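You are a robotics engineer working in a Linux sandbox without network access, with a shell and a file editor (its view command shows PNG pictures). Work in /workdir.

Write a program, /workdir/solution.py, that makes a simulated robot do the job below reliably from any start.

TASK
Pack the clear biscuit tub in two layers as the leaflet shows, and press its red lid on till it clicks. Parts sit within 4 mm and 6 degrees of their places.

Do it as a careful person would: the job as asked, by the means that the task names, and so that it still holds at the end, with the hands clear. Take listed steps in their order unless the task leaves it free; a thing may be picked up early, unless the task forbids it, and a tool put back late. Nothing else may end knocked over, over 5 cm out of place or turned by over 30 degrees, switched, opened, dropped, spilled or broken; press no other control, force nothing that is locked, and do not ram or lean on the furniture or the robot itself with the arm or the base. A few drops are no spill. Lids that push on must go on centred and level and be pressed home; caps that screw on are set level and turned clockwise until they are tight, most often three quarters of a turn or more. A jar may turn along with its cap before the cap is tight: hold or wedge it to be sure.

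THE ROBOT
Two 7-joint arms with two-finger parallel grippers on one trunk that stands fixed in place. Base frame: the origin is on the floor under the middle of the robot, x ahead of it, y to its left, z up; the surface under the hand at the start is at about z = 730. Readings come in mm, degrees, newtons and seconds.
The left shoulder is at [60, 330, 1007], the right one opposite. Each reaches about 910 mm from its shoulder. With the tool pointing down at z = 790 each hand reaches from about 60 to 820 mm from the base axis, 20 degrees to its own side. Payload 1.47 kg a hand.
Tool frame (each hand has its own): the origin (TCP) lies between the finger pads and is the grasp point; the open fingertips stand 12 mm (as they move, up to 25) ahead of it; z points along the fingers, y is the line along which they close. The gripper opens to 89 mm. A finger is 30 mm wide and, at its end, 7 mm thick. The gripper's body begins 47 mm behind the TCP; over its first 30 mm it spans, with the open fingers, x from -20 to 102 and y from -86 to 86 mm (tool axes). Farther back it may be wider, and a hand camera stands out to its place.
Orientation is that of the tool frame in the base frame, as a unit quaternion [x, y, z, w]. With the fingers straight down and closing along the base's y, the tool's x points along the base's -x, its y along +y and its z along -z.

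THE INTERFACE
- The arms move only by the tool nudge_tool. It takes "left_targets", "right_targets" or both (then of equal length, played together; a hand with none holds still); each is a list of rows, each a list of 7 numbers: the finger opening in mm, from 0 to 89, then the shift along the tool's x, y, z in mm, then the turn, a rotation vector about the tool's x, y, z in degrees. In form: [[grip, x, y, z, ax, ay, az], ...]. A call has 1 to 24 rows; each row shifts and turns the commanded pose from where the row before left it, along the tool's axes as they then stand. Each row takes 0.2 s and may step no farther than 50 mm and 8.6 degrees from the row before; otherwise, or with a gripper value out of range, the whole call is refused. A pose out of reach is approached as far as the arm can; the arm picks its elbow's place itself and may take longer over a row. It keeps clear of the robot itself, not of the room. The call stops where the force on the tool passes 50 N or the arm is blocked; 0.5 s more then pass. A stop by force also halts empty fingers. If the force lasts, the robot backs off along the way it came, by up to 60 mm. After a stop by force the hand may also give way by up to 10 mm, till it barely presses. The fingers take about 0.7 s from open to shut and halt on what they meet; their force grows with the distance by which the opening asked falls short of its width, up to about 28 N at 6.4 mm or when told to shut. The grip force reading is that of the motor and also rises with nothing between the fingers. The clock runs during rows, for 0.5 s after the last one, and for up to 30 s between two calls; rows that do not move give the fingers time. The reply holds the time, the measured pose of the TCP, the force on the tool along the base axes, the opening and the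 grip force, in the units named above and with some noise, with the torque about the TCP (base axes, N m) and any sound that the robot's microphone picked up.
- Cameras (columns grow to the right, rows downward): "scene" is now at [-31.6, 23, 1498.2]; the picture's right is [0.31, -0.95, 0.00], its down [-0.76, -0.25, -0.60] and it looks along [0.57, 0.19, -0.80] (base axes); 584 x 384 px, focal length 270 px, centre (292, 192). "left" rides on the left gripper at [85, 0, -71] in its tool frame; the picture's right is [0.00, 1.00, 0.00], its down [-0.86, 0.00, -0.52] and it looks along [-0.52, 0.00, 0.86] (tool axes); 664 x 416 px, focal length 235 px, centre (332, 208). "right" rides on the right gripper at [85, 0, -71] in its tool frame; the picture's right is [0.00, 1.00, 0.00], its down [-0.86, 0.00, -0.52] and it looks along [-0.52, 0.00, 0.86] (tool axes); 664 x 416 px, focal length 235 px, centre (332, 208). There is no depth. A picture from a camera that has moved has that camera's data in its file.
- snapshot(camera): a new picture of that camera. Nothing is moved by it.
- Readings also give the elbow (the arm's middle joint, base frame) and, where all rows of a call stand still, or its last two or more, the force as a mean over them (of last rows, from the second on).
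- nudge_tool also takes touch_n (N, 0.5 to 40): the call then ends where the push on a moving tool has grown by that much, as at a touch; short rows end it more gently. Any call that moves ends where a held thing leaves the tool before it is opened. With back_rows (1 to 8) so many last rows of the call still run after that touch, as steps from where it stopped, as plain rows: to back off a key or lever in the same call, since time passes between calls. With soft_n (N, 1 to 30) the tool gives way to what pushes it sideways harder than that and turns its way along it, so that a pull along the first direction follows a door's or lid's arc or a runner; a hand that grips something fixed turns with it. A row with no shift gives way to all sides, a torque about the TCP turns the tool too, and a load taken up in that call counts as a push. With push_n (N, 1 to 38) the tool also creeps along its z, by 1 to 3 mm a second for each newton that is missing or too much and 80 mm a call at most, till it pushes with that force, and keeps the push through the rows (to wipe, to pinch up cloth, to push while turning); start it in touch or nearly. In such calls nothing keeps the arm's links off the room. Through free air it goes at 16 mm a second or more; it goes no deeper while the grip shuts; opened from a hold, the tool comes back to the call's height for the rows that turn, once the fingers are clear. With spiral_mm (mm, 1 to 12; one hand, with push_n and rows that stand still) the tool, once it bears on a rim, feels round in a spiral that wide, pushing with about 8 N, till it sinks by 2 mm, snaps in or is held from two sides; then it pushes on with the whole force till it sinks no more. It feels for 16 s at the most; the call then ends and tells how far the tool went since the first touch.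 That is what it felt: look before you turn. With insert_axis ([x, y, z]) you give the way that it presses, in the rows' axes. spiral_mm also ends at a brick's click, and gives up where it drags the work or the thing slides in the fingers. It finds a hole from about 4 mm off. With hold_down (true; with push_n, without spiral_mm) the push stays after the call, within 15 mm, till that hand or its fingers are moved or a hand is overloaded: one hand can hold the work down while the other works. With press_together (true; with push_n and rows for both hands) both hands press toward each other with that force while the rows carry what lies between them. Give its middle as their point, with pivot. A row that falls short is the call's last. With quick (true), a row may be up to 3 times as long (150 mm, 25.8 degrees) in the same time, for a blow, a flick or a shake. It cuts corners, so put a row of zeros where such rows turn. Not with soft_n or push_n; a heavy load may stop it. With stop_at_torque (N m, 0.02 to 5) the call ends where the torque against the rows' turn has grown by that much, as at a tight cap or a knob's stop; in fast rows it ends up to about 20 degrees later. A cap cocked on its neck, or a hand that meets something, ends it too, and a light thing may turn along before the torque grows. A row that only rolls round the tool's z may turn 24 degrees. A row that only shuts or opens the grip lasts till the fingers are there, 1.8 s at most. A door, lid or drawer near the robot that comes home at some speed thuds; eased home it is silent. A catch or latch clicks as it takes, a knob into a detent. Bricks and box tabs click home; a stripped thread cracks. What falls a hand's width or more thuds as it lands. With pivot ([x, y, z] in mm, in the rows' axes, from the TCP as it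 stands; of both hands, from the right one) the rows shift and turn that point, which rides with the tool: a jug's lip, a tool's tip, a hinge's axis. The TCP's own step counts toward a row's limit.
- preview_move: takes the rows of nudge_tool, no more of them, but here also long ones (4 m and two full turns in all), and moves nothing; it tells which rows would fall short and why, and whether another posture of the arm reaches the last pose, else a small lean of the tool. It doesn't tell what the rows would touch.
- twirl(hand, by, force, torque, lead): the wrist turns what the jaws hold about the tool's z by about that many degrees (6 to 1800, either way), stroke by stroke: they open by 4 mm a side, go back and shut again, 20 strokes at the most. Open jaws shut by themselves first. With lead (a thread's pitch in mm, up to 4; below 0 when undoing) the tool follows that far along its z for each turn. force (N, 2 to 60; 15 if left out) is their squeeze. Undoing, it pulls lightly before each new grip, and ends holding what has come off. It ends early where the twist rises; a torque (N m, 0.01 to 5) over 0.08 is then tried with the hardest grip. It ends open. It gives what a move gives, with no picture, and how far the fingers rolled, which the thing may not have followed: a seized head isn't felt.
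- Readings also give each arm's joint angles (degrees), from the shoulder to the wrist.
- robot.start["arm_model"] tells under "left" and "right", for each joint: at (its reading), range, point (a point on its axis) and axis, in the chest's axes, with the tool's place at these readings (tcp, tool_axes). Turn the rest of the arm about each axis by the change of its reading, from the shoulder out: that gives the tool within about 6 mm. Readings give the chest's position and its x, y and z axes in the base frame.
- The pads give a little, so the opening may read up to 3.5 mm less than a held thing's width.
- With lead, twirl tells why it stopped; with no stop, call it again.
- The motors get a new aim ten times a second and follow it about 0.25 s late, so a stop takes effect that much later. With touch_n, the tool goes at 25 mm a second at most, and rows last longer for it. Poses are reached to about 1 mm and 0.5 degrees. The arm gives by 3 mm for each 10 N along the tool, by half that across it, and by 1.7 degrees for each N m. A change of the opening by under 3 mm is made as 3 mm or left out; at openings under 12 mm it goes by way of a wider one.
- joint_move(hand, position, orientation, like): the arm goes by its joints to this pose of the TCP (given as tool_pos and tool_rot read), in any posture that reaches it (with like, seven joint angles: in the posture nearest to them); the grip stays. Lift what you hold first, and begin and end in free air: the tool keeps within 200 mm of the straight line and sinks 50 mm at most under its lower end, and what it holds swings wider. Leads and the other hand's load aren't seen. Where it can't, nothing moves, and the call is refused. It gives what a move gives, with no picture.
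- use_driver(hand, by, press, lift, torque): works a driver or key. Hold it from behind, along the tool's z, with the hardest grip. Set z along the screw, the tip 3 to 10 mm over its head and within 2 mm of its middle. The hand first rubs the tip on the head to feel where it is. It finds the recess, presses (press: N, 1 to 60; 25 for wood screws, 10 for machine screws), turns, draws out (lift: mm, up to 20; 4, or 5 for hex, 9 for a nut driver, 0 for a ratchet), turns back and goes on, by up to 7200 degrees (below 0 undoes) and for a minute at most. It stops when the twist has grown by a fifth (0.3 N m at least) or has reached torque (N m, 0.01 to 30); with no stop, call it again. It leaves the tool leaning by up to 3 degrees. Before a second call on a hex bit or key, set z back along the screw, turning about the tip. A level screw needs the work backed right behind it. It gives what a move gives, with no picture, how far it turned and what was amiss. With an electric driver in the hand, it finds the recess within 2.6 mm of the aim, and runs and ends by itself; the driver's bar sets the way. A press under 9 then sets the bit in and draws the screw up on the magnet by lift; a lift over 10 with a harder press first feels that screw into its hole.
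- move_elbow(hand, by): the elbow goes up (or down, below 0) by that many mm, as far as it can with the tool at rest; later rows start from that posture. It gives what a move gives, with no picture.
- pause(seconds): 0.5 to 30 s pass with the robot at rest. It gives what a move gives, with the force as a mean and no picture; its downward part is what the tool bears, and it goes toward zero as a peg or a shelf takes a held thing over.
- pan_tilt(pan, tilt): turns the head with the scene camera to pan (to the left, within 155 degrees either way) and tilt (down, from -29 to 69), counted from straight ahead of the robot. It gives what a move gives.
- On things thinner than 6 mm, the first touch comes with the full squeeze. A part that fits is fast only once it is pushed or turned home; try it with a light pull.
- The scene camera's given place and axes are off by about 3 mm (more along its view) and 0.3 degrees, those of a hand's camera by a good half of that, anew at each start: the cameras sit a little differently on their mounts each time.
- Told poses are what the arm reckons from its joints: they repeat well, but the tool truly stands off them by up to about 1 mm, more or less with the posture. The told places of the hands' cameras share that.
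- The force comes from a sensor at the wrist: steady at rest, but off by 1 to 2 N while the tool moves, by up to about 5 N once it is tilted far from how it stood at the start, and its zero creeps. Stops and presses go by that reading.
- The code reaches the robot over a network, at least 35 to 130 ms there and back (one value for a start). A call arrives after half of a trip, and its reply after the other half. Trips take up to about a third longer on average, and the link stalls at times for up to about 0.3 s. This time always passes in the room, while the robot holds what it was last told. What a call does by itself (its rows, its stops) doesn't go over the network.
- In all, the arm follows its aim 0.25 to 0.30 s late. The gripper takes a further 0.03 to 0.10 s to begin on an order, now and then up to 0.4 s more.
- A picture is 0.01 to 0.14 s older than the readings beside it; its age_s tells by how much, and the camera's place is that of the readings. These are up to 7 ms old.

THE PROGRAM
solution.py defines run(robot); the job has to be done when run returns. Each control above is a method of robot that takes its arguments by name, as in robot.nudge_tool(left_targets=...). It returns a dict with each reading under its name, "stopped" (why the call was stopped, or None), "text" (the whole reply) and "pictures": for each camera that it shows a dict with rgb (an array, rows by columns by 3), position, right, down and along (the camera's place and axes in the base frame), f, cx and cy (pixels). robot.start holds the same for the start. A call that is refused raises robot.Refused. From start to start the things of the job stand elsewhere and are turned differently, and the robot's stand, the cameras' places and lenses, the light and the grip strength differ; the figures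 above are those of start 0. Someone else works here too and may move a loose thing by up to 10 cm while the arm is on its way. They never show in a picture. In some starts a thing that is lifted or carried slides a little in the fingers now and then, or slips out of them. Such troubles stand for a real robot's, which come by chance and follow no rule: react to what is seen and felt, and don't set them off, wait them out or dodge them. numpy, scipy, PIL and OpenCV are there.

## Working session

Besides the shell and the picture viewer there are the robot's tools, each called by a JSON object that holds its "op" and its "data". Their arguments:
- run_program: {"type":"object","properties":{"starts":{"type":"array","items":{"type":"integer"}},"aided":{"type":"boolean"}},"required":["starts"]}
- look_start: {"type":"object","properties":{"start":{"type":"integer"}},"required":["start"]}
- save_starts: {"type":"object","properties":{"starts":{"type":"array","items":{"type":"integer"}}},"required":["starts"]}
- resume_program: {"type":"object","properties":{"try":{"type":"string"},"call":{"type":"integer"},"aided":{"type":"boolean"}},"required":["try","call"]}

Start 0 reads:
time: 0.0
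left_tool_pos: [407.2, 219.8, 1038.9]
left_tool_rot: [0.001, 1.0, 0.0, 0.0]
left_force: [0.0, 0.0, 0.0]
left_moment: [0.0, 0.0, 0.0]
left_opening: 88.8
left_gripper_force: 0.1
left_joint angles: [70.1, -31.9, -41.4, 126.2, -20.8, 79.5, -142.8]
left_elbow: [51.0, 456.0, 1277.1]
right_tool_pos: [439.5, -146.2, 1068.8]
right_tool_rot: [0.0, 1.0, 0.0, 0.001]
right_force: [0.0, 0.0, 0.0]
right_moment: [0.0, 0.0, 0.0]
right_opening: 88.8
right_gripper_force: 0.1
right_joint angles: [86.6, -19.9, -51.3, 111.8, -15.7, 81.1, -140.5]
right_elbow: [96.9, -400.9, 1294.1]
chest position: [0.1, -0.1, 1007.2]
chest axes: [[1.0, 0.0004, 0.0], [-0.0004, 1.0, 0.0], [0.0, 0.0, 1.0]]
head pan, tilt: [18.1, 53.0]
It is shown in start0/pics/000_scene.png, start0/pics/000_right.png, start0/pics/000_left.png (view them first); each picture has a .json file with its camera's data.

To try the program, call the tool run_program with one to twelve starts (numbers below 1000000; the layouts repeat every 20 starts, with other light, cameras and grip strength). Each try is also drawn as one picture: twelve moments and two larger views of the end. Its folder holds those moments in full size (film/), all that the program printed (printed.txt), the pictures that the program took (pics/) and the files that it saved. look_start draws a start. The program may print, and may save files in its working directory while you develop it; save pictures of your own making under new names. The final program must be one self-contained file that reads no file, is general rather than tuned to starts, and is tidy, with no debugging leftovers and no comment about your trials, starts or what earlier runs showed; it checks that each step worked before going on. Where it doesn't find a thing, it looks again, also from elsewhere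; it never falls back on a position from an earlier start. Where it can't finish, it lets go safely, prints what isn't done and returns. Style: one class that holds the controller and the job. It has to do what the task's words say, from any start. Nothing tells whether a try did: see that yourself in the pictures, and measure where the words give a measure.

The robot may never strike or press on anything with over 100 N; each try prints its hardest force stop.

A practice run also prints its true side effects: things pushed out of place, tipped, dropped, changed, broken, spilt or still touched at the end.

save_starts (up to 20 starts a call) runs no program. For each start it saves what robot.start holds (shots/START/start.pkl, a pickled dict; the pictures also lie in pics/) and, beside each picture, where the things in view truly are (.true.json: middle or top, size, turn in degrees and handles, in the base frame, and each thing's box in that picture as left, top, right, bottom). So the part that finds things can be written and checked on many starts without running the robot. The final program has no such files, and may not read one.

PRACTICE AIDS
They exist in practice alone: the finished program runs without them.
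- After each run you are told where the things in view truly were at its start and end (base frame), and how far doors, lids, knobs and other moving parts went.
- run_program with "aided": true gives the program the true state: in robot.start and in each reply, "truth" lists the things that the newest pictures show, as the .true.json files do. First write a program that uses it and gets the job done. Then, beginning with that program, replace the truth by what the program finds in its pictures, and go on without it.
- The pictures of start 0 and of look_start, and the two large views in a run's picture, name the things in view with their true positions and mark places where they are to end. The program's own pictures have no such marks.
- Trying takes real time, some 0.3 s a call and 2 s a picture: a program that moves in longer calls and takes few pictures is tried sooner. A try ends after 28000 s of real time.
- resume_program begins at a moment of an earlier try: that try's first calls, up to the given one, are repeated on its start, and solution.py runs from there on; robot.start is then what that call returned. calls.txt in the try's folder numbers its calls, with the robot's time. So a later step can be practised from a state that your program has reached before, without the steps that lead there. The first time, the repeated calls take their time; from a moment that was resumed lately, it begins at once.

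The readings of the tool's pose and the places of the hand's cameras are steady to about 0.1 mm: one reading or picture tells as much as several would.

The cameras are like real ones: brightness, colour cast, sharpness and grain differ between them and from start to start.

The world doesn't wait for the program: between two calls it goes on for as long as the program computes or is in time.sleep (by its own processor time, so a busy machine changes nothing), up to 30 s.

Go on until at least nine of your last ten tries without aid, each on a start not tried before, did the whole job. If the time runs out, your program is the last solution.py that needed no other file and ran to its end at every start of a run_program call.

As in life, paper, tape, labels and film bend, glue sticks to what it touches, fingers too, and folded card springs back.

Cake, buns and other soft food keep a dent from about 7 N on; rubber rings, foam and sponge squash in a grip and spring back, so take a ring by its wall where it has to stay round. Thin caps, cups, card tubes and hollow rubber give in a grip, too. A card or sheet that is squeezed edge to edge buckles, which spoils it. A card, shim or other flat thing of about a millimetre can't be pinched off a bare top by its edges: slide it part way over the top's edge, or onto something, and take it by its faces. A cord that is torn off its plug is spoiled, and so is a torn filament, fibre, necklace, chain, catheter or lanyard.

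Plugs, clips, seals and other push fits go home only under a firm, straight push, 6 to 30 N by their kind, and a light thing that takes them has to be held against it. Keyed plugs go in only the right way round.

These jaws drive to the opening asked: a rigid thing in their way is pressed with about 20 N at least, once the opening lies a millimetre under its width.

```bash
cd /workdir; ls -laR . | head -50; cat start0/pics/*.json; nproc; python3 -V
```

```text
.:
total 16
drwxr-xr-x  4 agent agent 4096 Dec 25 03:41 .
drwxr-xr-x 22 root  root  4096 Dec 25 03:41 ..
drwxr-xr-x  2 agent agent 4096 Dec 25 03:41 pics
drwxr-xr-x  3 agent agent 4096 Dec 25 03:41 start0

./pics:
total 8
drwxr-xr-x 2 agent agent 4096 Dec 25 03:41 .
drwxr-xr-x 4 agent agent 4096 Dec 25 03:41 ..

./start0:
total 12
drwxr-xr-x 3 agent agent 4096 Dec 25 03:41 .
drwxr-xr-x 4 agent agent 4096 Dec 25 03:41 ..
drwxr-xr-x 2 agent agent 4096 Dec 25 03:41 pics

./start0/pics:
total 1092
drwxr-xr-x 2 agent agent   4096 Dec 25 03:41 .
drwxr-xr-x 3 agent agent   4096 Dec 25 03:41 ..
-rw-r--r-- 1 agent agent    192 Jan  1  1970 000_left.json
-rw-r--r-- 1 agent agent 381897 Jan  1  1970 000_left.png
-rw-r--r-- 1 agent agent    192 Jan  1  1970 000_right.json
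-rw-r--r-- 1 agent agent 385292 Jan  1  1970 000_right.png
-rw-r--r-- 1 agent agent    195 Jan  1  1970 000_scene.json
-rw-r--r-- 1 agent agent 322512 Jan  1  1970 000_scene.png
{"position": [321.9, 219.8, 1109.3], "right": [0.0006, 1.0, 0.0007], "down": [0.8558, -0.001, 0.5174], "along": [0.5174, 0.0003, -0.8558], "f": 235.3, "cx": 332.0, "cy": 208.0, "age_s": 0.047}{"position": [354.7, -147.3, 1138.9], "right": [-0.0011, 1.0, 0.0013], "down": [0.855, 0.0003, 0.5187], "along": [0.5187, 0.0017, -0.855], "f": 235.3, "cx": 332.0, "cy": 208.0, "age_s": 0.046}{"position": [-31.6, 23.0, 1498.2], "right": [0.3114, -0.9503, 0.0], "down": [-0.7584, -0.2486, -0.6025], "along": [0.5725, 0.1876, -0.7981], "f": 270.2, "cx": 292.0, "cy": 192.0, "age_s": 0.034}2
Python 3.13.15
```

View /workdir/start0/pics/000_scene.png

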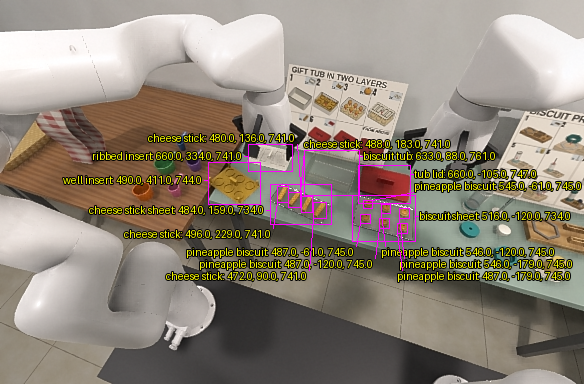

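View /workdir/start0/pics/000_right.png

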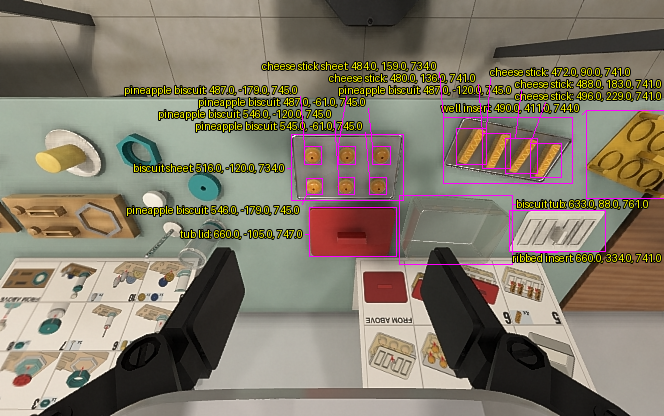

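View /workdir/start0/pics/000_left.png

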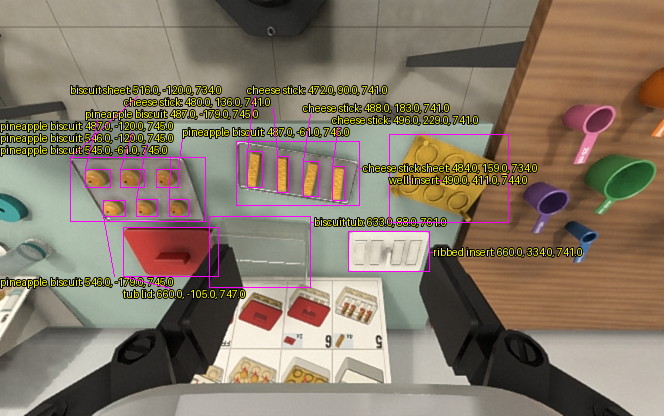

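{"op": "save_starts", "data": {"starts": [0,1,2,3,4,5,6,7,8,9,10,11,12,13,14,15,16,17,18,19]}}

```text
shots/0: start.pkl, pics/000_scene.true.json, pics/000_right.true.json, pics/000_left.true.json
shots/1: start.pkl, pics/000_scene.true.json, pics/000_right.true.json, pics/000_left.true.json
shots/2: start.pkl, pics/000_scene.true.json, pics/000_right.true.json, pics/000_left.true.json
shots/3: start.pkl, pics/000_scene.true.json, pics/000_right.true.json, pics/000_left.true.json
shots/4: start.pkl, pics/000_scene.true.json, pics/000_right.true.json, pics/000_left.true.json
shots/5: start.pkl, pics/000_scene.true.json, pics/000_right.true.json, pics/000_left.true.json
shots/6: start.pkl, pics/000_scene.true.json, pics/000_right.true.json, pics/000_left.true.json
shots/7: start.pkl, pics/000_scene.true.json, pics/000_right.true.json, pics/000_left.true.json
shots/8: start.pkl, pics/000_scene.true.json, pics/000_right.true.json, pics/000_left.true.json
shots/9: start.pkl, pics/000_scene.true.json, pics/000_right.true.json, pics/000_left.true.json
shots/10: start.pkl, pics/000_scene.true.json, pics/000_right.true.json, pics/000_left.true.json
shots/11: start.pkl, pics/000_scene.true.json, pics/000_right.true.json, pics/000_left.true.json
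shots/12: start.pkl, pics/000_scene.true.json, pics/000_right.true.json, pics/000_left.true.json
shots/13: start.pkl, pics/000_scene.true.json, pics/000_right.true.json, pics/000_left.true.json
shots/14: start.pkl, pics/000_scene.true.json, pics/000_right.true.json, pics/000_left.true.json
shots/15: start.pkl, pics/000_scene.true.json, pics/000_right.true.json, pics/000_left.true.json
shots/16: start.pkl, pics/000_scene.true.json, pics/000_right.true.json, pics/000_left.true.json
shots/17: start.pkl, pics/000_scene.true.json, pics/000_right.true.json, pics/000_left.true.json
shots/18: start.pkl, pics/000_scene.true.json, pics/000_right.true.json, pics/000_left.true.json
shots/19: start.pkl, pics/000_scene.true.json, pics/000_right.true.json, pics/000_left.true.json
```

```bash
cd /workdir; ls -R shots | head -40; cat shots/0/pics/*scene*.true.json
```

```text
shots:
0
1
10
11
12
13
14
15
16
17
18
19
2
3
4
5
6
7
8
9

shots/0:
pics
start.pkl

shots/0/pics:
000_left.json
000_left.png
000_left.true.json
000_right.json
000_right.png
000_right.true.json
000_scene.json
000_scene.png
000_scene.true.json

shots/1:
pics
start.pkl
{"time_s": 0.0, "things": [{"name": "biscuit tub", "centre": [633.0, 88.0, 761.0], "size": [168.0, 118.0, 62.0], "yaw": -94.0, "tilt": 0, "foot_top_z": [730.0, 792.0], "box": [304, 150, 359, 195]}, {"name": "well insert", "centre": [490.0, 411.0, 744.0], "size": [159.0, 109.0, 29.0], "yaw": 70.0, "tilt": 0, "foot_top_z": [730.0, 759.0], "box": [208, 162, 260, 204]}, {"name": "ribbed insert", "centre": [660.0, 334.0, 741.0], "size": [159.0, 109.0, 23.0], "yaw": -90.0, "tilt": 0, "foot_top_z": [730.0, 753.0], "box": [248, 144, 292, 171]}, {"name": "pineapple biscuit", "centre": [545.0, -61.0, 745.0], "size": [30.0, 30.0, 21.0], "yaw": 90.0, "tilt": 0, "foot_top_z":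 [734.0, 755.0], "box": [363, 200, 372, 208]}, {"name": "pineapple biscuit", "centre": [546.0, -120.0, 745.0], "size": [30.0, 30.0, 21.0], "yaw": 130.0, "tilt": 0, "foot_top_z": [734.0, 755.0], "box": [381, 204, 390, 213]}, {"name": "pineapple biscuit", "centre": [546.0, -179.0, 745.0], "size": [30.0, 30.0, 21.0], "yaw": 170.0, "tilt": 0, "foot_top_z": [734.0, 755.0], "box": [399, 208, 409, 218]}, {"name": "pineapple biscuit", "centre": [487.0, -61.0, 745.0], "size": [30.0, 30.0, 21.0], "yaw": -150.0, "tilt": 0, "foot_top_z": [734.0, 755.0], "box": [360, 214, 370, 223]}, {"name": "pineapple biscuit", "centre": [487.0, -120.0, 745.0], "size": [30.0, 30.0, 21.0], "yaw": -110.0, "tilt": 0, "foot_top_z": [734.0, 755.0], "box": [379, 218, 389, 228]}, {"name": "pineapple biscuit", "centre": [487.0, -179.0, 745.0], "size": [30.0, 30.0, 21.0], "yaw": -70.0, "tilt": 0, "foot_top_z": [734.0, 755.0], "box": [397, 223, 407, 233]}, {"name": "cheese stick", "centre": [496.0, 229.0, 741.0], "size": [16.0, 59.0, 15.0], "yaw": -95.0, "tilt": 0, "foot_top_z": [734.0, 749.0], "box": [277, 186, 288, 202]}, {"name": "cheese stick", "centre": [488.0, 183.0, 741.0], "size": [16.0, 59.0, 15.0], "yaw": -104.0, "tilt": 0, "foot_top_z": [734.0, 749.0], "box": [288, 192, 300, 207]}, {"name": "cheese stick", "centre": [480.0, 136.0, 741.0], "size": [16.0, 59.0, 15.0], "yaw": -97.0, "tilt": 0, "foot_top_z": [734.0, 749.0], "box": [301, 196, 312, 212]}, {"name": "cheese stick", "centre": [472.0, 90.0, 741.0], "size": [16.0, 59.0, 15.0], "yaw": -106.0, "tilt": 0, "foot_top_z": [734.0, 749.0], "box": [313, 202, 326, 218]}, {"name": "tub lid", "centre": [660.0, -105.0, 747.0], "size": [175.0, 125.0, 35.0], "yaw": -90.0, "tilt": 0, "foot_top_z": [730.0, 765.0], "box": [358, 165, 410, 203]}, {"name": "cheese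 stick sheet", "centre": [484.0, 159.0, 734.0], "size": [200.0, 85.0, 8.0], "yaw": -100.0, "tilt": 0, "foot_top_z": [730.0, 738.0], "box": [270, 184, 331, 224]}, {"name": "biscuit sheet", "centre": [516.0, -120.0, 734.0], "size": [190.0, 125.0, 8.0], "yaw": -90.0, "tilt": 0, "foot_top_z": [730.0, 738.0], "box": [352, 195, 415, 241]}]}
```

```bash
cd /workdir; cat > /tmp/sum.py <<'E'
import json,pickle
for s in range(20):
    T={}
    for c in ['scene','left','right']:
        for t in json.load(open(f'shots/{s}/pics/000_{c}.true.json'))['things']:
            T[(t['name'],tuple(t['centre']))]=t
    st=pickle.load(open(f'shots/{s}/start.pkl','rb'))
    print('---',s, st['left_tool_pos'], st['right_tool_pos'], st.get('head pan, tilt'), st.get('chest position'))
    for k,t in T.items():
        if 'biscuit'==t['name'][-7:] or t['name']=='cheese stick': continue
        print('  ',t['name'],t['centre'],t['size'],t['yaw'],t['foot_top_z'])
    from collections import Counter
    print('  ',Counter((k[0],tuple(t['size'])) for k,t in T.items() if 'biscuit'==t['name'][-7:] or t['name']=='cheese stick'))
print(st.keys()); print(st['text']); print(st['arm_model'])
E
python3 /tmp/sum.py
```

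```text
--- 0 [407.2, 219.8, 1038.9] [439.5, -146.2, 1068.8] [18.1, 53.0] [0.1, -0.1, 1007.2]
   biscuit tub [633.0, 88.0, 761.0] [168.0, 118.0, 62.0] -94.0 [730.0, 792.0]
   well insert [490.0, 411.0, 744.0] [159.0, 109.0, 29.0] 70.0 [730.0, 759.0]
   ribbed insert [660.0, 334.0, 741.0] [159.0, 109.0, 23.0] -90.0 [730.0, 753.0]
   tub lid [660.0, -105.0, 747.0] [175.0, 125.0, 35.0] -90.0 [730.0, 765.0]
   cheese stick sheet [484.0, 159.0, 734.0] [200.0, 85.0, 8.0] -100.0 [730.0, 738.0]
   biscuit sheet [516.0, -120.0, 734.0] [190.0, 125.0, 8.0] -90.0 [730.0, 738.0]
   Counter({('pineapple biscuit', (30.0, 30.0, 21.0)): 6, ('cheese stick', (16.0, 59.0, 15.0)): 4})
--- 1 [457.3, 71.2, 1024.3] [412.8, -209.1, 1029.2] [-7.5, 55.2] [-0.1, 0.1, 1006.9]
   biscuit tub [563.0, 7.0, 761.0] [168.0, 118.0, 62.0] -94.0 [730.0, 792.0]
   well insert [451.0, 213.0, 744.0] [159.0, 109.0, 29.0] 72.0 [730.0, 759.0]
   ribbed insert [607.0, 212.0, 741.0] [159.0, 109.0, 23.0] 85.0 [730.0, 753.0]
   tub lid [586.0, -254.0, 747.0] [175.0, 125.0, 35.0] -88.0 [730.0, 765.0]
   biscuit sheet [441.0, -268.0, 734.0] [190.0, 125.0, 8.0] -90.0 [730.0, 738.0]
   cheese stick sheet [429.0, -18.0, 734.0] [200.0, 85.0, 8.0] -89.0 [730.0, 738.0]
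   Counter({('pineapple biscuit', (30.0, 30.0, 21.0)): 6, ('cheese stick', (16.0, 59.0, 15.0)): 4})
--- 2 [554.0, 324.9, 1010.7] [436.3, -152.9, 1013.7] [-4.2, 42.4] [-0.0, -0.1, 1007.1]
   biscuit tub [627.0, 113.0, 761.0] [168.0, 118.0, 62.0] 93.0 [730.0, 792.0]
   well insert [484.0, 310.0, 744.0] [159.0, 109.0, 29.0] -92.0 [730.0, 759.0]
   ribbed insert [637.0, 340.0, 741.0] [159.0, 109.0, 23.0] -104.0 [730.0, 753.0]
   tub lid [660.0, -105.0, 747.0] [175.0, 125.0, 35.0] -90.0 [730.0, 765.0]
   biscuit sheet [511.0, -138.0, 734.0] [190.0, 125.0, 8.0] -92.0 [730.0, 738.0]
   cheese stick sheet [493.0, 108.0, 734.0] [200.0, 85.0, 8.0] -86.0 [730.0, 738.0]
   Counter({('pineapple biscuit', (30.0, 30.0, 21.0)): 6, ('cheese stick', (16.0, 59.0, 15.0)): 4})
--- 3 [401.4, 229.6, 1086.2] [430.5, -171.1, 1025.2] [10.5, 51.9] [0.1, 0.1, 1007.1]
   biscuit tub [688.0, 97.0, 761.0] [168.0, 118.0, 62.0] -86.0 [730.0, 792.0]
   well insert [541.0, 280.0, 744.0] [159.0, 109.0, 29.0] -178.0 [730.0, 759.0]
   ribbed insert [696.0, 288.0, 741.0] [159.0, 109.0, 23.0] -90.0 [730.0, 753.0]
   tub lid [704.0, -172.0, 747.0] [175.0, 125.0, 35.0] -93.0 [730.0, 765.0]
   biscuit sheet [553.0, -145.0, 734.0] [190.0, 125.0, 8.0] -91.0 [730.0, 738.0]
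   cheese stick sheet [532.0, 83.0, 734.0] [200.0, 85.0, 8.0] -91.0 [730.0, 738.0]
   Counter({('pineapple biscuit', (30.0, 30.0, 21.0)): 6, ('cheese stick', (16.0, 59.0, 15.0)): 4})
--- 4 [585.2, 276.4, 997.6] [417.2, -200.7, 1030.7] [5.6, 54.4] [-0.1, 0.0, 1006.9]
   biscuit tub [580.0, 49.0, 761.0] [168.0, 118.0, 62.0] -75.0 [730.0, 792.0]
   well insert [446.0, 277.0, 744.0] [159.0, 109.0, 29.0] -83.0 [730.0, 759.0]
   ribbed insert [593.0, 300.0, 741.0] [159.0, 109.0, 23.0] -99.0 [730.0, 753.0]
   tub lid [660.0, -283.0, 747.0] [175.0, 125.0, 35.0] -167.0 [730.0, 765.0]
   biscuit sheet [450.0, -160.0, 734.0] [190.0, 125.0, 8.0] -89.0 [730.0, 738.0]
   leaflet [779.0, 70.0, 863.0] [420.0, 193.0, 265.0] -90.0 [730.0, 995.0]
   Counter({('pineapple biscuit', (30.0, 30.0, 21.0)): 6, ('cheese stick', (16.0, 59.0, 15.0)): 4})
--- 5 [460.2, 270.9, 986.8] [370.3, -128.2, 1081.4] [15.5, 52.9] [-0.1, 0.1, 1006.8]
   biscuit tub [642.0, 141.0, 761.0] [168.0, 118.0, 62.0] -83.0 [730.0, 792.0]
   well insert [502.0, 367.0, 744.0] [159.0, 109.0, 29.0] -94.0 [730.0, 759.0]
   ribbed insert [642.0, 360.0, 741.0] [159.0, 109.0, 23.0] -88.0 [730.0, 753.0]
   tub lid [660.0, -105.0, 747.0] [175.0, 125.0, 35.0] -90.0 [730.0, 765.0]
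   cheese stick sheet [474.0, 122.0, 734.0] [200.0, 85.0, 8.0] -90.0 [730.0, 738.0]
   biscuit sheet [510.0, -103.0, 734.0] [190.0, 125.0, 8.0] -85.0 [730.0, 738.0]
   Counter({('pineapple biscuit', (30.0, 30.0, 21.0)): 6, ('cheese stick', (16.0, 59.0, 15.0)): 4})
--- 6 [424.7, 183.4, 1074.6] [442.8, -217.4, 1051.2] [6.9, 53.8] [0.1, -0.2, 1007.1]
   biscuit tub [623.0, 71.0, 761.0] [168.0, 118.0, 62.0] -79.0 [730.0, 792.0]
   well insert [510.0, 300.0, 744.0] [159.0, 109.0, 29.0] -86.0 [730.0, 759.0]
   ribbed insert [654.0, 302.0, 741.0] [159.0, 109.0, 23.0] -84.0 [730.0, 753.0]
   tub lid [668.0, -287.0, 747.0] [175.0, 125.0, 35.0] 79.0 [730.0, 765.0]
   biscuit sheet [491.0, -191.0, 734.0] [190.0, 125.0, 8.0] -94.0 [730.0, 738.0]
   cheese stick sheet [483.0, 36.0, 734.0] [200.0, 85.0, 8.0] -88.0 [730.0, 738.0]
   Counter({('pineapple biscuit', (30.0, 30.0, 21.0)): 6, ('cheese stick', (16.0, 59.0, 15.0)): 4})
--- 7 [434.5, 158.9, 1063.3] [446.3, -231.4, 1001.9] [9.2, 52.7] [-0.1, 0.3, 1007.1]
   biscuit tub [634.0, 51.0, 761.0] [168.0, 118.0, 62.0] -92.0 [730.0, 792.0]
   well insert [502.0, 282.0, 744.0] [159.0, 109.0, 29.0] -101.0 [730.0, 759.0]
   ribbed insert [650.0, 297.0, 741.0] [159.0, 109.0, 23.0] -93.0 [730.0, 753.0]
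   tub lid [673.0, -197.0, 747.0] [175.0, 125.0, 35.0] -68.0 [730.0, 765.0]
   biscuit sheet [482.0, -169.0, 734.0] [190.0, 125.0, 8.0] -92.0 [730.0, 738.0]
   barrel cap [550.0, -435.0, 737.0] [54.0, 54.0, 15.0] 90.0 [730.0, 745.0]
   Counter({('pineapple biscuit', (30.0, 30.0, 21.0)): 6, ('cheese stick', (16.0, 59.0, 15.0)): 4})
--- 8 [396.2, 239.9, 1072.8] [435.1, -159.4, 993.6] [16.2, 54.5] [-0.1, -0.0, 1007.1]
   biscuit tub [608.0, 157.0, 761.0] [168.0, 118.0, 62.0] -91.0 [730.0, 792.0]
   well insert [450.0, 358.0, 744.0] [159.0, 109.0, 29.0] -82.0 [730.0, 759.0]
   ribbed insert [603.0, 437.0, 741.0] [159.0, 109.0, 23.0] 76.0 [730.0, 753.0]
   tub lid [610.0, -105.0, 747.0] [175.0, 125.0, 35.0] -90.0 [730.0, 765.0]
   biscuit sheet [453.0, -131.0, 734.0] [190.0, 125.0, 8.0] -96.0 [730.0, 738.0]
   barrel cap [500.0, -385.0, 737.0] [54.0, 54.0, 15.0] 90.0 [730.0, 745.0]
   Counter({('pineapple biscuit', (30.0, 30.0, 21.0)): 6, ('cheese stick', (16.0, 59.0, 15.0)): 4})
--- 9 [491.2, 348.3, 989.3] [449.1, -109.0, 1042.6] [14.4, 51.6] [0.0, 0.1, 1007.0]
   biscuit tub [624.0, 190.0, 761.0] [168.0, 118.0, 62.0] -85.0 [730.0, 792.0]
   well insert [493.0, 412.0, 744.0] [159.0, 109.0, 29.0] -74.0 [730.0, 759.0]
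   ribbed insert [637.0, 379.0, 741.0] [159.0, 109.0, 23.0] -90.0 [730.0, 753.0]
   tub lid [655.0, -47.0, 747.0] [175.0, 125.0, 35.0] -91.0 [730.0, 765.0]
   cheese stick sheet [464.0, 189.0, 734.0] [200.0, 85.0, 8.0] -88.0 [730.0, 738.0]
   biscuit sheet [508.0, -61.0, 734.0] [190.0, 125.0, 8.0] -93.0 [730.0, 738.0]
   Counter({('pineapple biscuit', (30.0, 30.0, 21.0)): 6, ('cheese stick', (16.0, 59.0, 15.0)): 4})
--- 10 [442.5, 133.4, 1005.7] [408.6, -217.3, 1076.1] [1.4, 50.8] [0.0, 0.1, 1007.0]
   biscuit tub [678.0, 42.0, 761.0] [168.0, 118.0, 62.0] -85.0 [730.0, 792.0]
   well insert [536.0, 211.0, 744.0] [159.0, 109.0, 29.0] 7.0 [730.0, 759.0]
   ribbed insert [694.0, 252.0, 741.0] [159.0, 109.0, 23.0] -89.0 [730.0, 753.0]
   tub lid [697.0, -204.0, 747.0] [175.0, 125.0, 35.0] -90.0 [730.0, 765.0]
   cheese stick sheet [516.0, 9.0, 734.0] [200.0, 85.0, 8.0] -94.0 [730.0, 738.0]
   biscuit sheet [545.0, -208.0, 734.0] [190.0, 125.0, 8.0] -92.0 [730.0, 738.0]
   Counter({('pineapple biscuit', (30.0, 30.0, 21.0)): 6, ('cheese stick', (16.0, 59.0, 15.0)): 4})
--- 11 [499.4, 338.3, 1006.2] [385.7, -67.5, 1067.9] [10.4, 47.2] [0.0, 0.1, 1007.0]
   biscuit tub [747.0, 185.0, 761.0] [168.0, 118.0, 62.0] -95.0 [730.0, 792.0]
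   well insert [574.0, 391.0, 744.0] [159.0, 109.0, 29.0] -89.0 [730.0, 759.0]
   ribbed insert [761.0, 411.0, 741.0] [159.0, 109.0, 23.0] -92.0 [730.0, 753.0]
   tub lid [760.0, -55.0, 747.0] [175.0, 125.0, 35.0] -90.0 [730.0, 765.0]
   cheese stick sheet [607.0, 178.0, 734.0] [200.0, 85.0, 8.0] -91.0 [730.0, 738.0]
   measuring cup [509.0, 637.0, 750.0] [38.0, 81.0, 40.0] -84.0 [730.0, 770.0]
   Counter({('pineapple biscuit', (30.0, 30.0, 21.0)): 6, ('cheese stick', (16.0, 59.0, 15.0)): 4})
--- 12 [471.4, 298.6, 1030.5] [443.2, -133.6, 1021.0] [10.6, 48.3] [0.0, 0.2, 1007.1]
   biscuit tub [734.0, 189.0, 761.0] [168.0, 118.0, 62.0] -80.0 [730.0, 792.0]
   well insert [578.0, 434.0, 744.0] [159.0, 109.0, 29.0] 107.0 [730.0, 759.0]
   ribbed insert [730.0, 403.0, 741.0] [159.0, 109.0, 23.0] -95.0 [730.0, 753.0]
   tub lid [752.0, -44.0, 747.0] [175.0, 125.0, 35.0] -93.0 [730.0, 765.0]
   biscuit sheet [597.0, -87.0, 734.0] [190.0, 125.0, 8.0] -88.0 [730.0, 738.0]
   cheese stick sheet [576.0, 152.0, 734.0] [200.0, 85.0, 8.0] -90.0 [730.0, 738.0]
   Counter({('pineapple biscuit', (30.0, 30.0, 21.0)): 6, ('cheese stick', (16.0, 59.0, 15.0)): 4})
--- 13 [413.6, 206.0, 1073.2] [451.0, -104.7, 1051.5] [9.5, 46.5] [0.1, -0.0, 1006.9]
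   biscuit tub [752.0, 153.0, 761.0] [168.0, 118.0, 62.0] 94.0 [730.0, 792.0]
   well insert [612.0, 410.0, 744.0] [159.0, 109.0, 29.0] -92.0 [730.0, 759.0]
   ribbed insert [754.0, 381.0, 741.0] [159.0, 109.0, 23.0] -92.0 [730.0, 753.0]
   tub lid [760.0, -55.0, 747.0] [175.0, 125.0, 35.0] -90.0 [730.0, 765.0]
   biscuit sheet [601.0, -69.0, 734.0] [190.0, 125.0, 8.0] -95.0 [730.0, 738.0]
   cheese stick sheet [590.0, 170.0, 734.0] [200.0, 85.0, 8.0] -83.0 [730.0, 738.0]
   Counter({('pineapple biscuit', (30.0, 30.0, 21.0)): 6, ('cheese stick', (16.0, 59.0, 15.0)): 4})
--- 14 [444.5, 130.0, 1041.6] [391.4, -246.5, 1079.2] [7.5, 52.0] [0.0, -0.2, 1007.0]
   biscuit tub [629.0, -7.0, 761.0] [168.0, 118.0, 62.0] -78.0 [730.0, 792.0]
   well insert [494.0, 265.0, 744.0] [159.0, 109.0, 29.0] -94.0 [730.0, 759.0]
   ribbed insert [633.0, 225.0, 741.0] [159.0, 109.0, 23.0] -88.0 [730.0, 753.0]
   tub lid [660.0, -205.0, 747.0] [175.0, 125.0, 35.0] -90.0 [730.0, 765.0]
   cheese stick sheet [485.0, -1.0, 734.0] [200.0, 85.0, 8.0] -91.0 [730.0, 738.0]
   biscuit sheet [516.0, -214.0, 734.0] [190.0, 125.0, 8.0] -92.0 [730.0, 738.0]
   Counter({('pineapple biscuit', (30.0, 30.0, 21.0)): 6, ('cheese stick', (16.0, 59.0, 15.0)): 4})
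--- 15 [375.8, 111.2, 1084.7] [594.3, -259.9, 999.8] [9.0, 54.7] [-0.0, 0.0, 1007.0]
   biscuit tub [575.0, 63.0, 761.0] [168.0, 118.0, 62.0] -86.0 [730.0, 792.0]
   well insert [443.0, 260.0, 744.0] [159.0, 109.0, 29.0] -100.0 [730.0, 759.0]
   ribbed insert [591.0, 306.0, 741.0] [159.0, 109.0, 23.0] -93.0 [730.0, 753.0]
   tub lid [596.0, -145.0, 747.0] [175.0, 125.0, 35.0] -92.0 [730.0, 765.0]
   press barrel [600.0, -445.0, 780.0] [45.0, 45.0, 100.0] 90.0 [730.0, 830.0]
   biscuit sheet [442.0, -196.0, 734.0] [190.0, 125.0, 8.0] -93.0 [730.0, 738.0]
   Counter({('pineapple biscuit', (30.0, 30.0, 21.0)): 6, ('cheese stick', (16.0, 59.0, 15.0)): 4})
--- 16 [464.7, 221.8, 983.0] [537.2, -242.3, 983.7] [10.0, 52.7] [-0.1, 0.1, 1006.9]
   biscuit tub [640.0, 84.0, 761.0] [168.0, 118.0, 62.0] -97.0 [730.0, 792.0]
   well insert [483.0, 304.0, 744.0] [159.0, 109.0, 29.0] -109.0 [730.0, 759.0]
   ribbed insert [644.0, 296.0, 741.0] [159.0, 109.0, 23.0] -101.0 [730.0, 753.0]
   tub lid [658.0, -167.0, 747.0] [175.0, 125.0, 35.0] -89.0 [730.0, 765.0]
   biscuit sheet [514.0, -194.0, 734.0] [190.0, 125.0, 8.0] -91.0 [730.0, 738.0]
   cheese stick sheet [469.0, 85.0, 734.0] [200.0, 85.0, 8.0] -87.0 [730.0, 738.0]
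   Counter({('pineapple biscuit', (30.0, 30.0, 21.0)): 6, ('cheese stick', (16.0, 59.0, 15.0)): 4})
--- 17 [394.9, 241.4, 1072.7] [377.5, -104.6, 1088.5] [5.0, 51.1] [0.0, 0.2, 1007.0]
   biscuit tub [627.0, 125.0, 761.0] [168.0, 118.0, 62.0] -75.0 [730.0, 792.0]
   well insert [513.0, 341.0, 744.0] [159.0, 109.0, 29.0] -94.0 [730.0, 759.0]
   ribbed insert [652.0, 344.0, 741.0] [159.0, 109.0, 23.0] -87.0 [730.0, 753.0]
   tub lid [660.0, -105.0, 747.0] [175.0, 125.0, 35.0] -90.0 [730.0, 765.0]
   cheese stick sheet [472.0, 135.0, 734.0] [200.0, 85.0, 8.0] -93.0 [730.0, 738.0]
   biscuit sheet [504.0, -145.0, 734.0] [190.0, 125.0, 8.0] -89.0 [730.0, 738.0]
   Counter({('pineapple biscuit', (30.0, 30.0, 21.0)): 6, ('cheese stick', (16.0, 59.0, 15.0)): 4})
--- 18 [451.4, 197.7, 1063.6] [427.4, -177.5, 1076.5] [6.2, 53.6] [0.0, -0.1, 1007.0]
   biscuit tub [595.0, 20.0, 761.0] [168.0, 118.0, 62.0] -84.0 [730.0, 792.0]
   well insert [436.0, 247.0, 744.0] [159.0, 109.0, 29.0] -171.0 [730.0, 759.0]
   ribbed insert [603.0, 212.0, 741.0] [159.0, 109.0, 23.0] -93.0 [730.0, 753.0]
   tub lid [603.0, -227.0, 747.0] [175.0, 125.0, 35.0] -93.0 [730.0, 765.0]
   biscuit sheet [454.0, -194.0, 734.0] [190.0, 125.0, 8.0] -92.0 [730.0, 738.0]
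   cheese stick sheet [450.0, 27.0, 734.0] [200.0, 85.0, 8.0] -91.0 [730.0, 738.0]
   Counter({('pineapple biscuit', (30.0, 30.0, 21.0)): 6, ('cheese stick', (16.0, 59.0, 15.0)): 4})
--- 19 [387.8, 54.7, 1077.2] [389.7, -249.6, 1089.7] [2.9, 54.5] [0.1, 0.0, 1007.0]
   biscuit tub [562.0, -62.0, 761.0] [168.0, 118.0, 62.0] -92.0 [730.0, 792.0]
   well insert [448.0, 188.0, 744.0] [159.0, 109.0, 29.0] -93.0 [730.0, 759.0]
   ribbed insert [584.0, 188.0, 741.0] [159.0, 109.0, 23.0] -87.0 [730.0, 753.0]
   tub lid [616.0, -262.0, 747.0] [175.0, 125.0, 35.0] -97.0 [730.0, 765.0]
   cheese stick sheet [425.0, -17.0, 734.0] [200.0, 85.0, 8.0] -82.0 [730.0, 738.0]
   biscuit sheet [434.0, -269.0, 734.0] [190.0, 125.0, 8.0] -89.0 [730.0, 738.0]
   Counter({('pineapple biscuit', (30.0, 30.0, 21.0)): 6, ('cheese stick', (16.0, 59.0, 15.0)): 4})
dict_keys(['stopped', 'text', 'time', 'left_tool_pos', 'left_tool_rot', 'left_force', 'left_moment', 'left_opening', 'left_gripper_force', 'left_joint angles', 'left_elbow', 'right_tool_pos', 'right_tool_rot', 'right_force', 'right_moment', 'right_opening', 'right_gripper_force', 'right_joint angles', 'right_elbow', 'chest position', 'chest axes', 'head pan, tilt', 'pictures', 'arm_model'])
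time: 0.0
left_tool_pos: [387.8, 54.7, 1077.2]
left_tool_rot: [-0.001, 1.0, -0.002, 0.001]
left_force: [0.0, 0.0, 0.0]
left_moment: [0.0, 0.0, 0.0]
left_opening: 88.9
left_gripper_force: 0.0
left_joint angles: [36.3, -10.0, 3.3, 109.7, 0.6, 80.2, -140.5]
left_elbow: [58.9, 326.9, 1305.0]
right_tool_pos: [389.7, -249.6, 1089.7]
right_tool_rot: [0.001, 1.0, 0.001, 0.001]
right_force: [0.0, 0.0, 0.0]
right_moment: [0.0, 0.0, 0.0]
right_opening: 88.9
right_gripper_force: 0.1
right_joint angles: [75.5, -41.2, -41.4, 120.8, -25.9, 92.1, -139.0]
right_elbow: [52.9, -497.0, 1253.1]
chest position: [0.1, 0.0, 1007.0]
chest axes: [[1.0, 0.0004, 0.0], [-0.0004, 1.0, 0.0], [0.0, 0.0, 1.0]]
head pan, tilt: [2.9, 54.5]
{'left': {'at': [36.32, -10.02, 3.33, 109.66, 0.64, 80.16, -140.47], 'range': [[-175.0, 175.0], [-116.0, 118.0], [-175.0, 175.0], [-3.0, 181.0], [-175.0, 175.0], [-95.0, 178.0], [-175.0, 175.0]], 'point': [[60.0, 330.0, 0.0], [60.0, 330.0, 0.0], [18.9, 360.2, 288.5], [58.7, 327.2, 297.7], [328.7, 103.5, 316.6], [328.7, 103.5, 316.6], [387.6, 54.8, 219.9]], 'axis': [[0.0, 0.0, -1.0], [0.5923, 0.8057, 0.0], [0.1401, -0.103, -0.9848], [0.6375, 0.7704, 0.0101], [-0.7606, 0.6272, 0.1677], [0.6361, 0.7716, -0.0009], [-0.0019, 0.0028, 1.0]], 'slides': [False, False, False, False, False, False, False], 'tcp': [387.9, 54.4, 70.1], 'tool_axes': [[-1.0, -0.0005, -0.0019], [-0.0005, 1.0, -0.0028], [0.0019, -0.0028, -1.0]]}, 'right': {'at': [75.53, -41.18, -41.39, 120.83, -25.85, 92.06, -139.01], 'range': [[-175.0, 175.0], [-116.0, 118.0], [-175.0, 175.0], [-3.0, 181.0], [-175.0, 175.0], [-95.0, 178.0], [-175.0, 175.0]], 'point': [[60.0, -330.0, 0.0], [60.0, -330.0, 0.0], [11.8, -516.8, 220.5], [52.8, -496.8, 246.5], [331.5, -299.9, 329.4], [331.5, -299.9, 329.4], [389.2, -250.0, 232.5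]], 'axis': [[0.0, 0.0, 1.0], [-0.9683, 0.2498, 0.0], [-0.1645, -0.6375, 0.7527], [-0.6022, 0.6692, 0.4353], [0.7551, 0.6544, 0.0385], [-0.6549, 0.7557, -0.0005], [0.0022, 0.0013, -1.0]], 'slides': [False, False, False, False, False, False, False], 'tcp': [389.5, -249.8, 82.7], 'tool_axes': [[-1.0, 0.0013, -0.0022], [0.0013, 1.0, 0.0013], [0.0022, 0.0013, -1.0]]}}
```

```bash
cd /workdir; python3 -c "
from PIL import Image
im=Image.new('RGB',(584*4,384*5))
for s in range(20):
    im.paste(Image.open(f'shots/{s}/pics/000_scene.png'),((s%4)*584,(s//4)*384))
im.save('/tmp/all_scene.png')
im=Image.open('shots/0/pics/000_scene.png').crop((190,50,450,260)).resize((1300,1050),Image.LANCZOS); im.save('/tmp/a.png')
"
```

```text
(no output)
```

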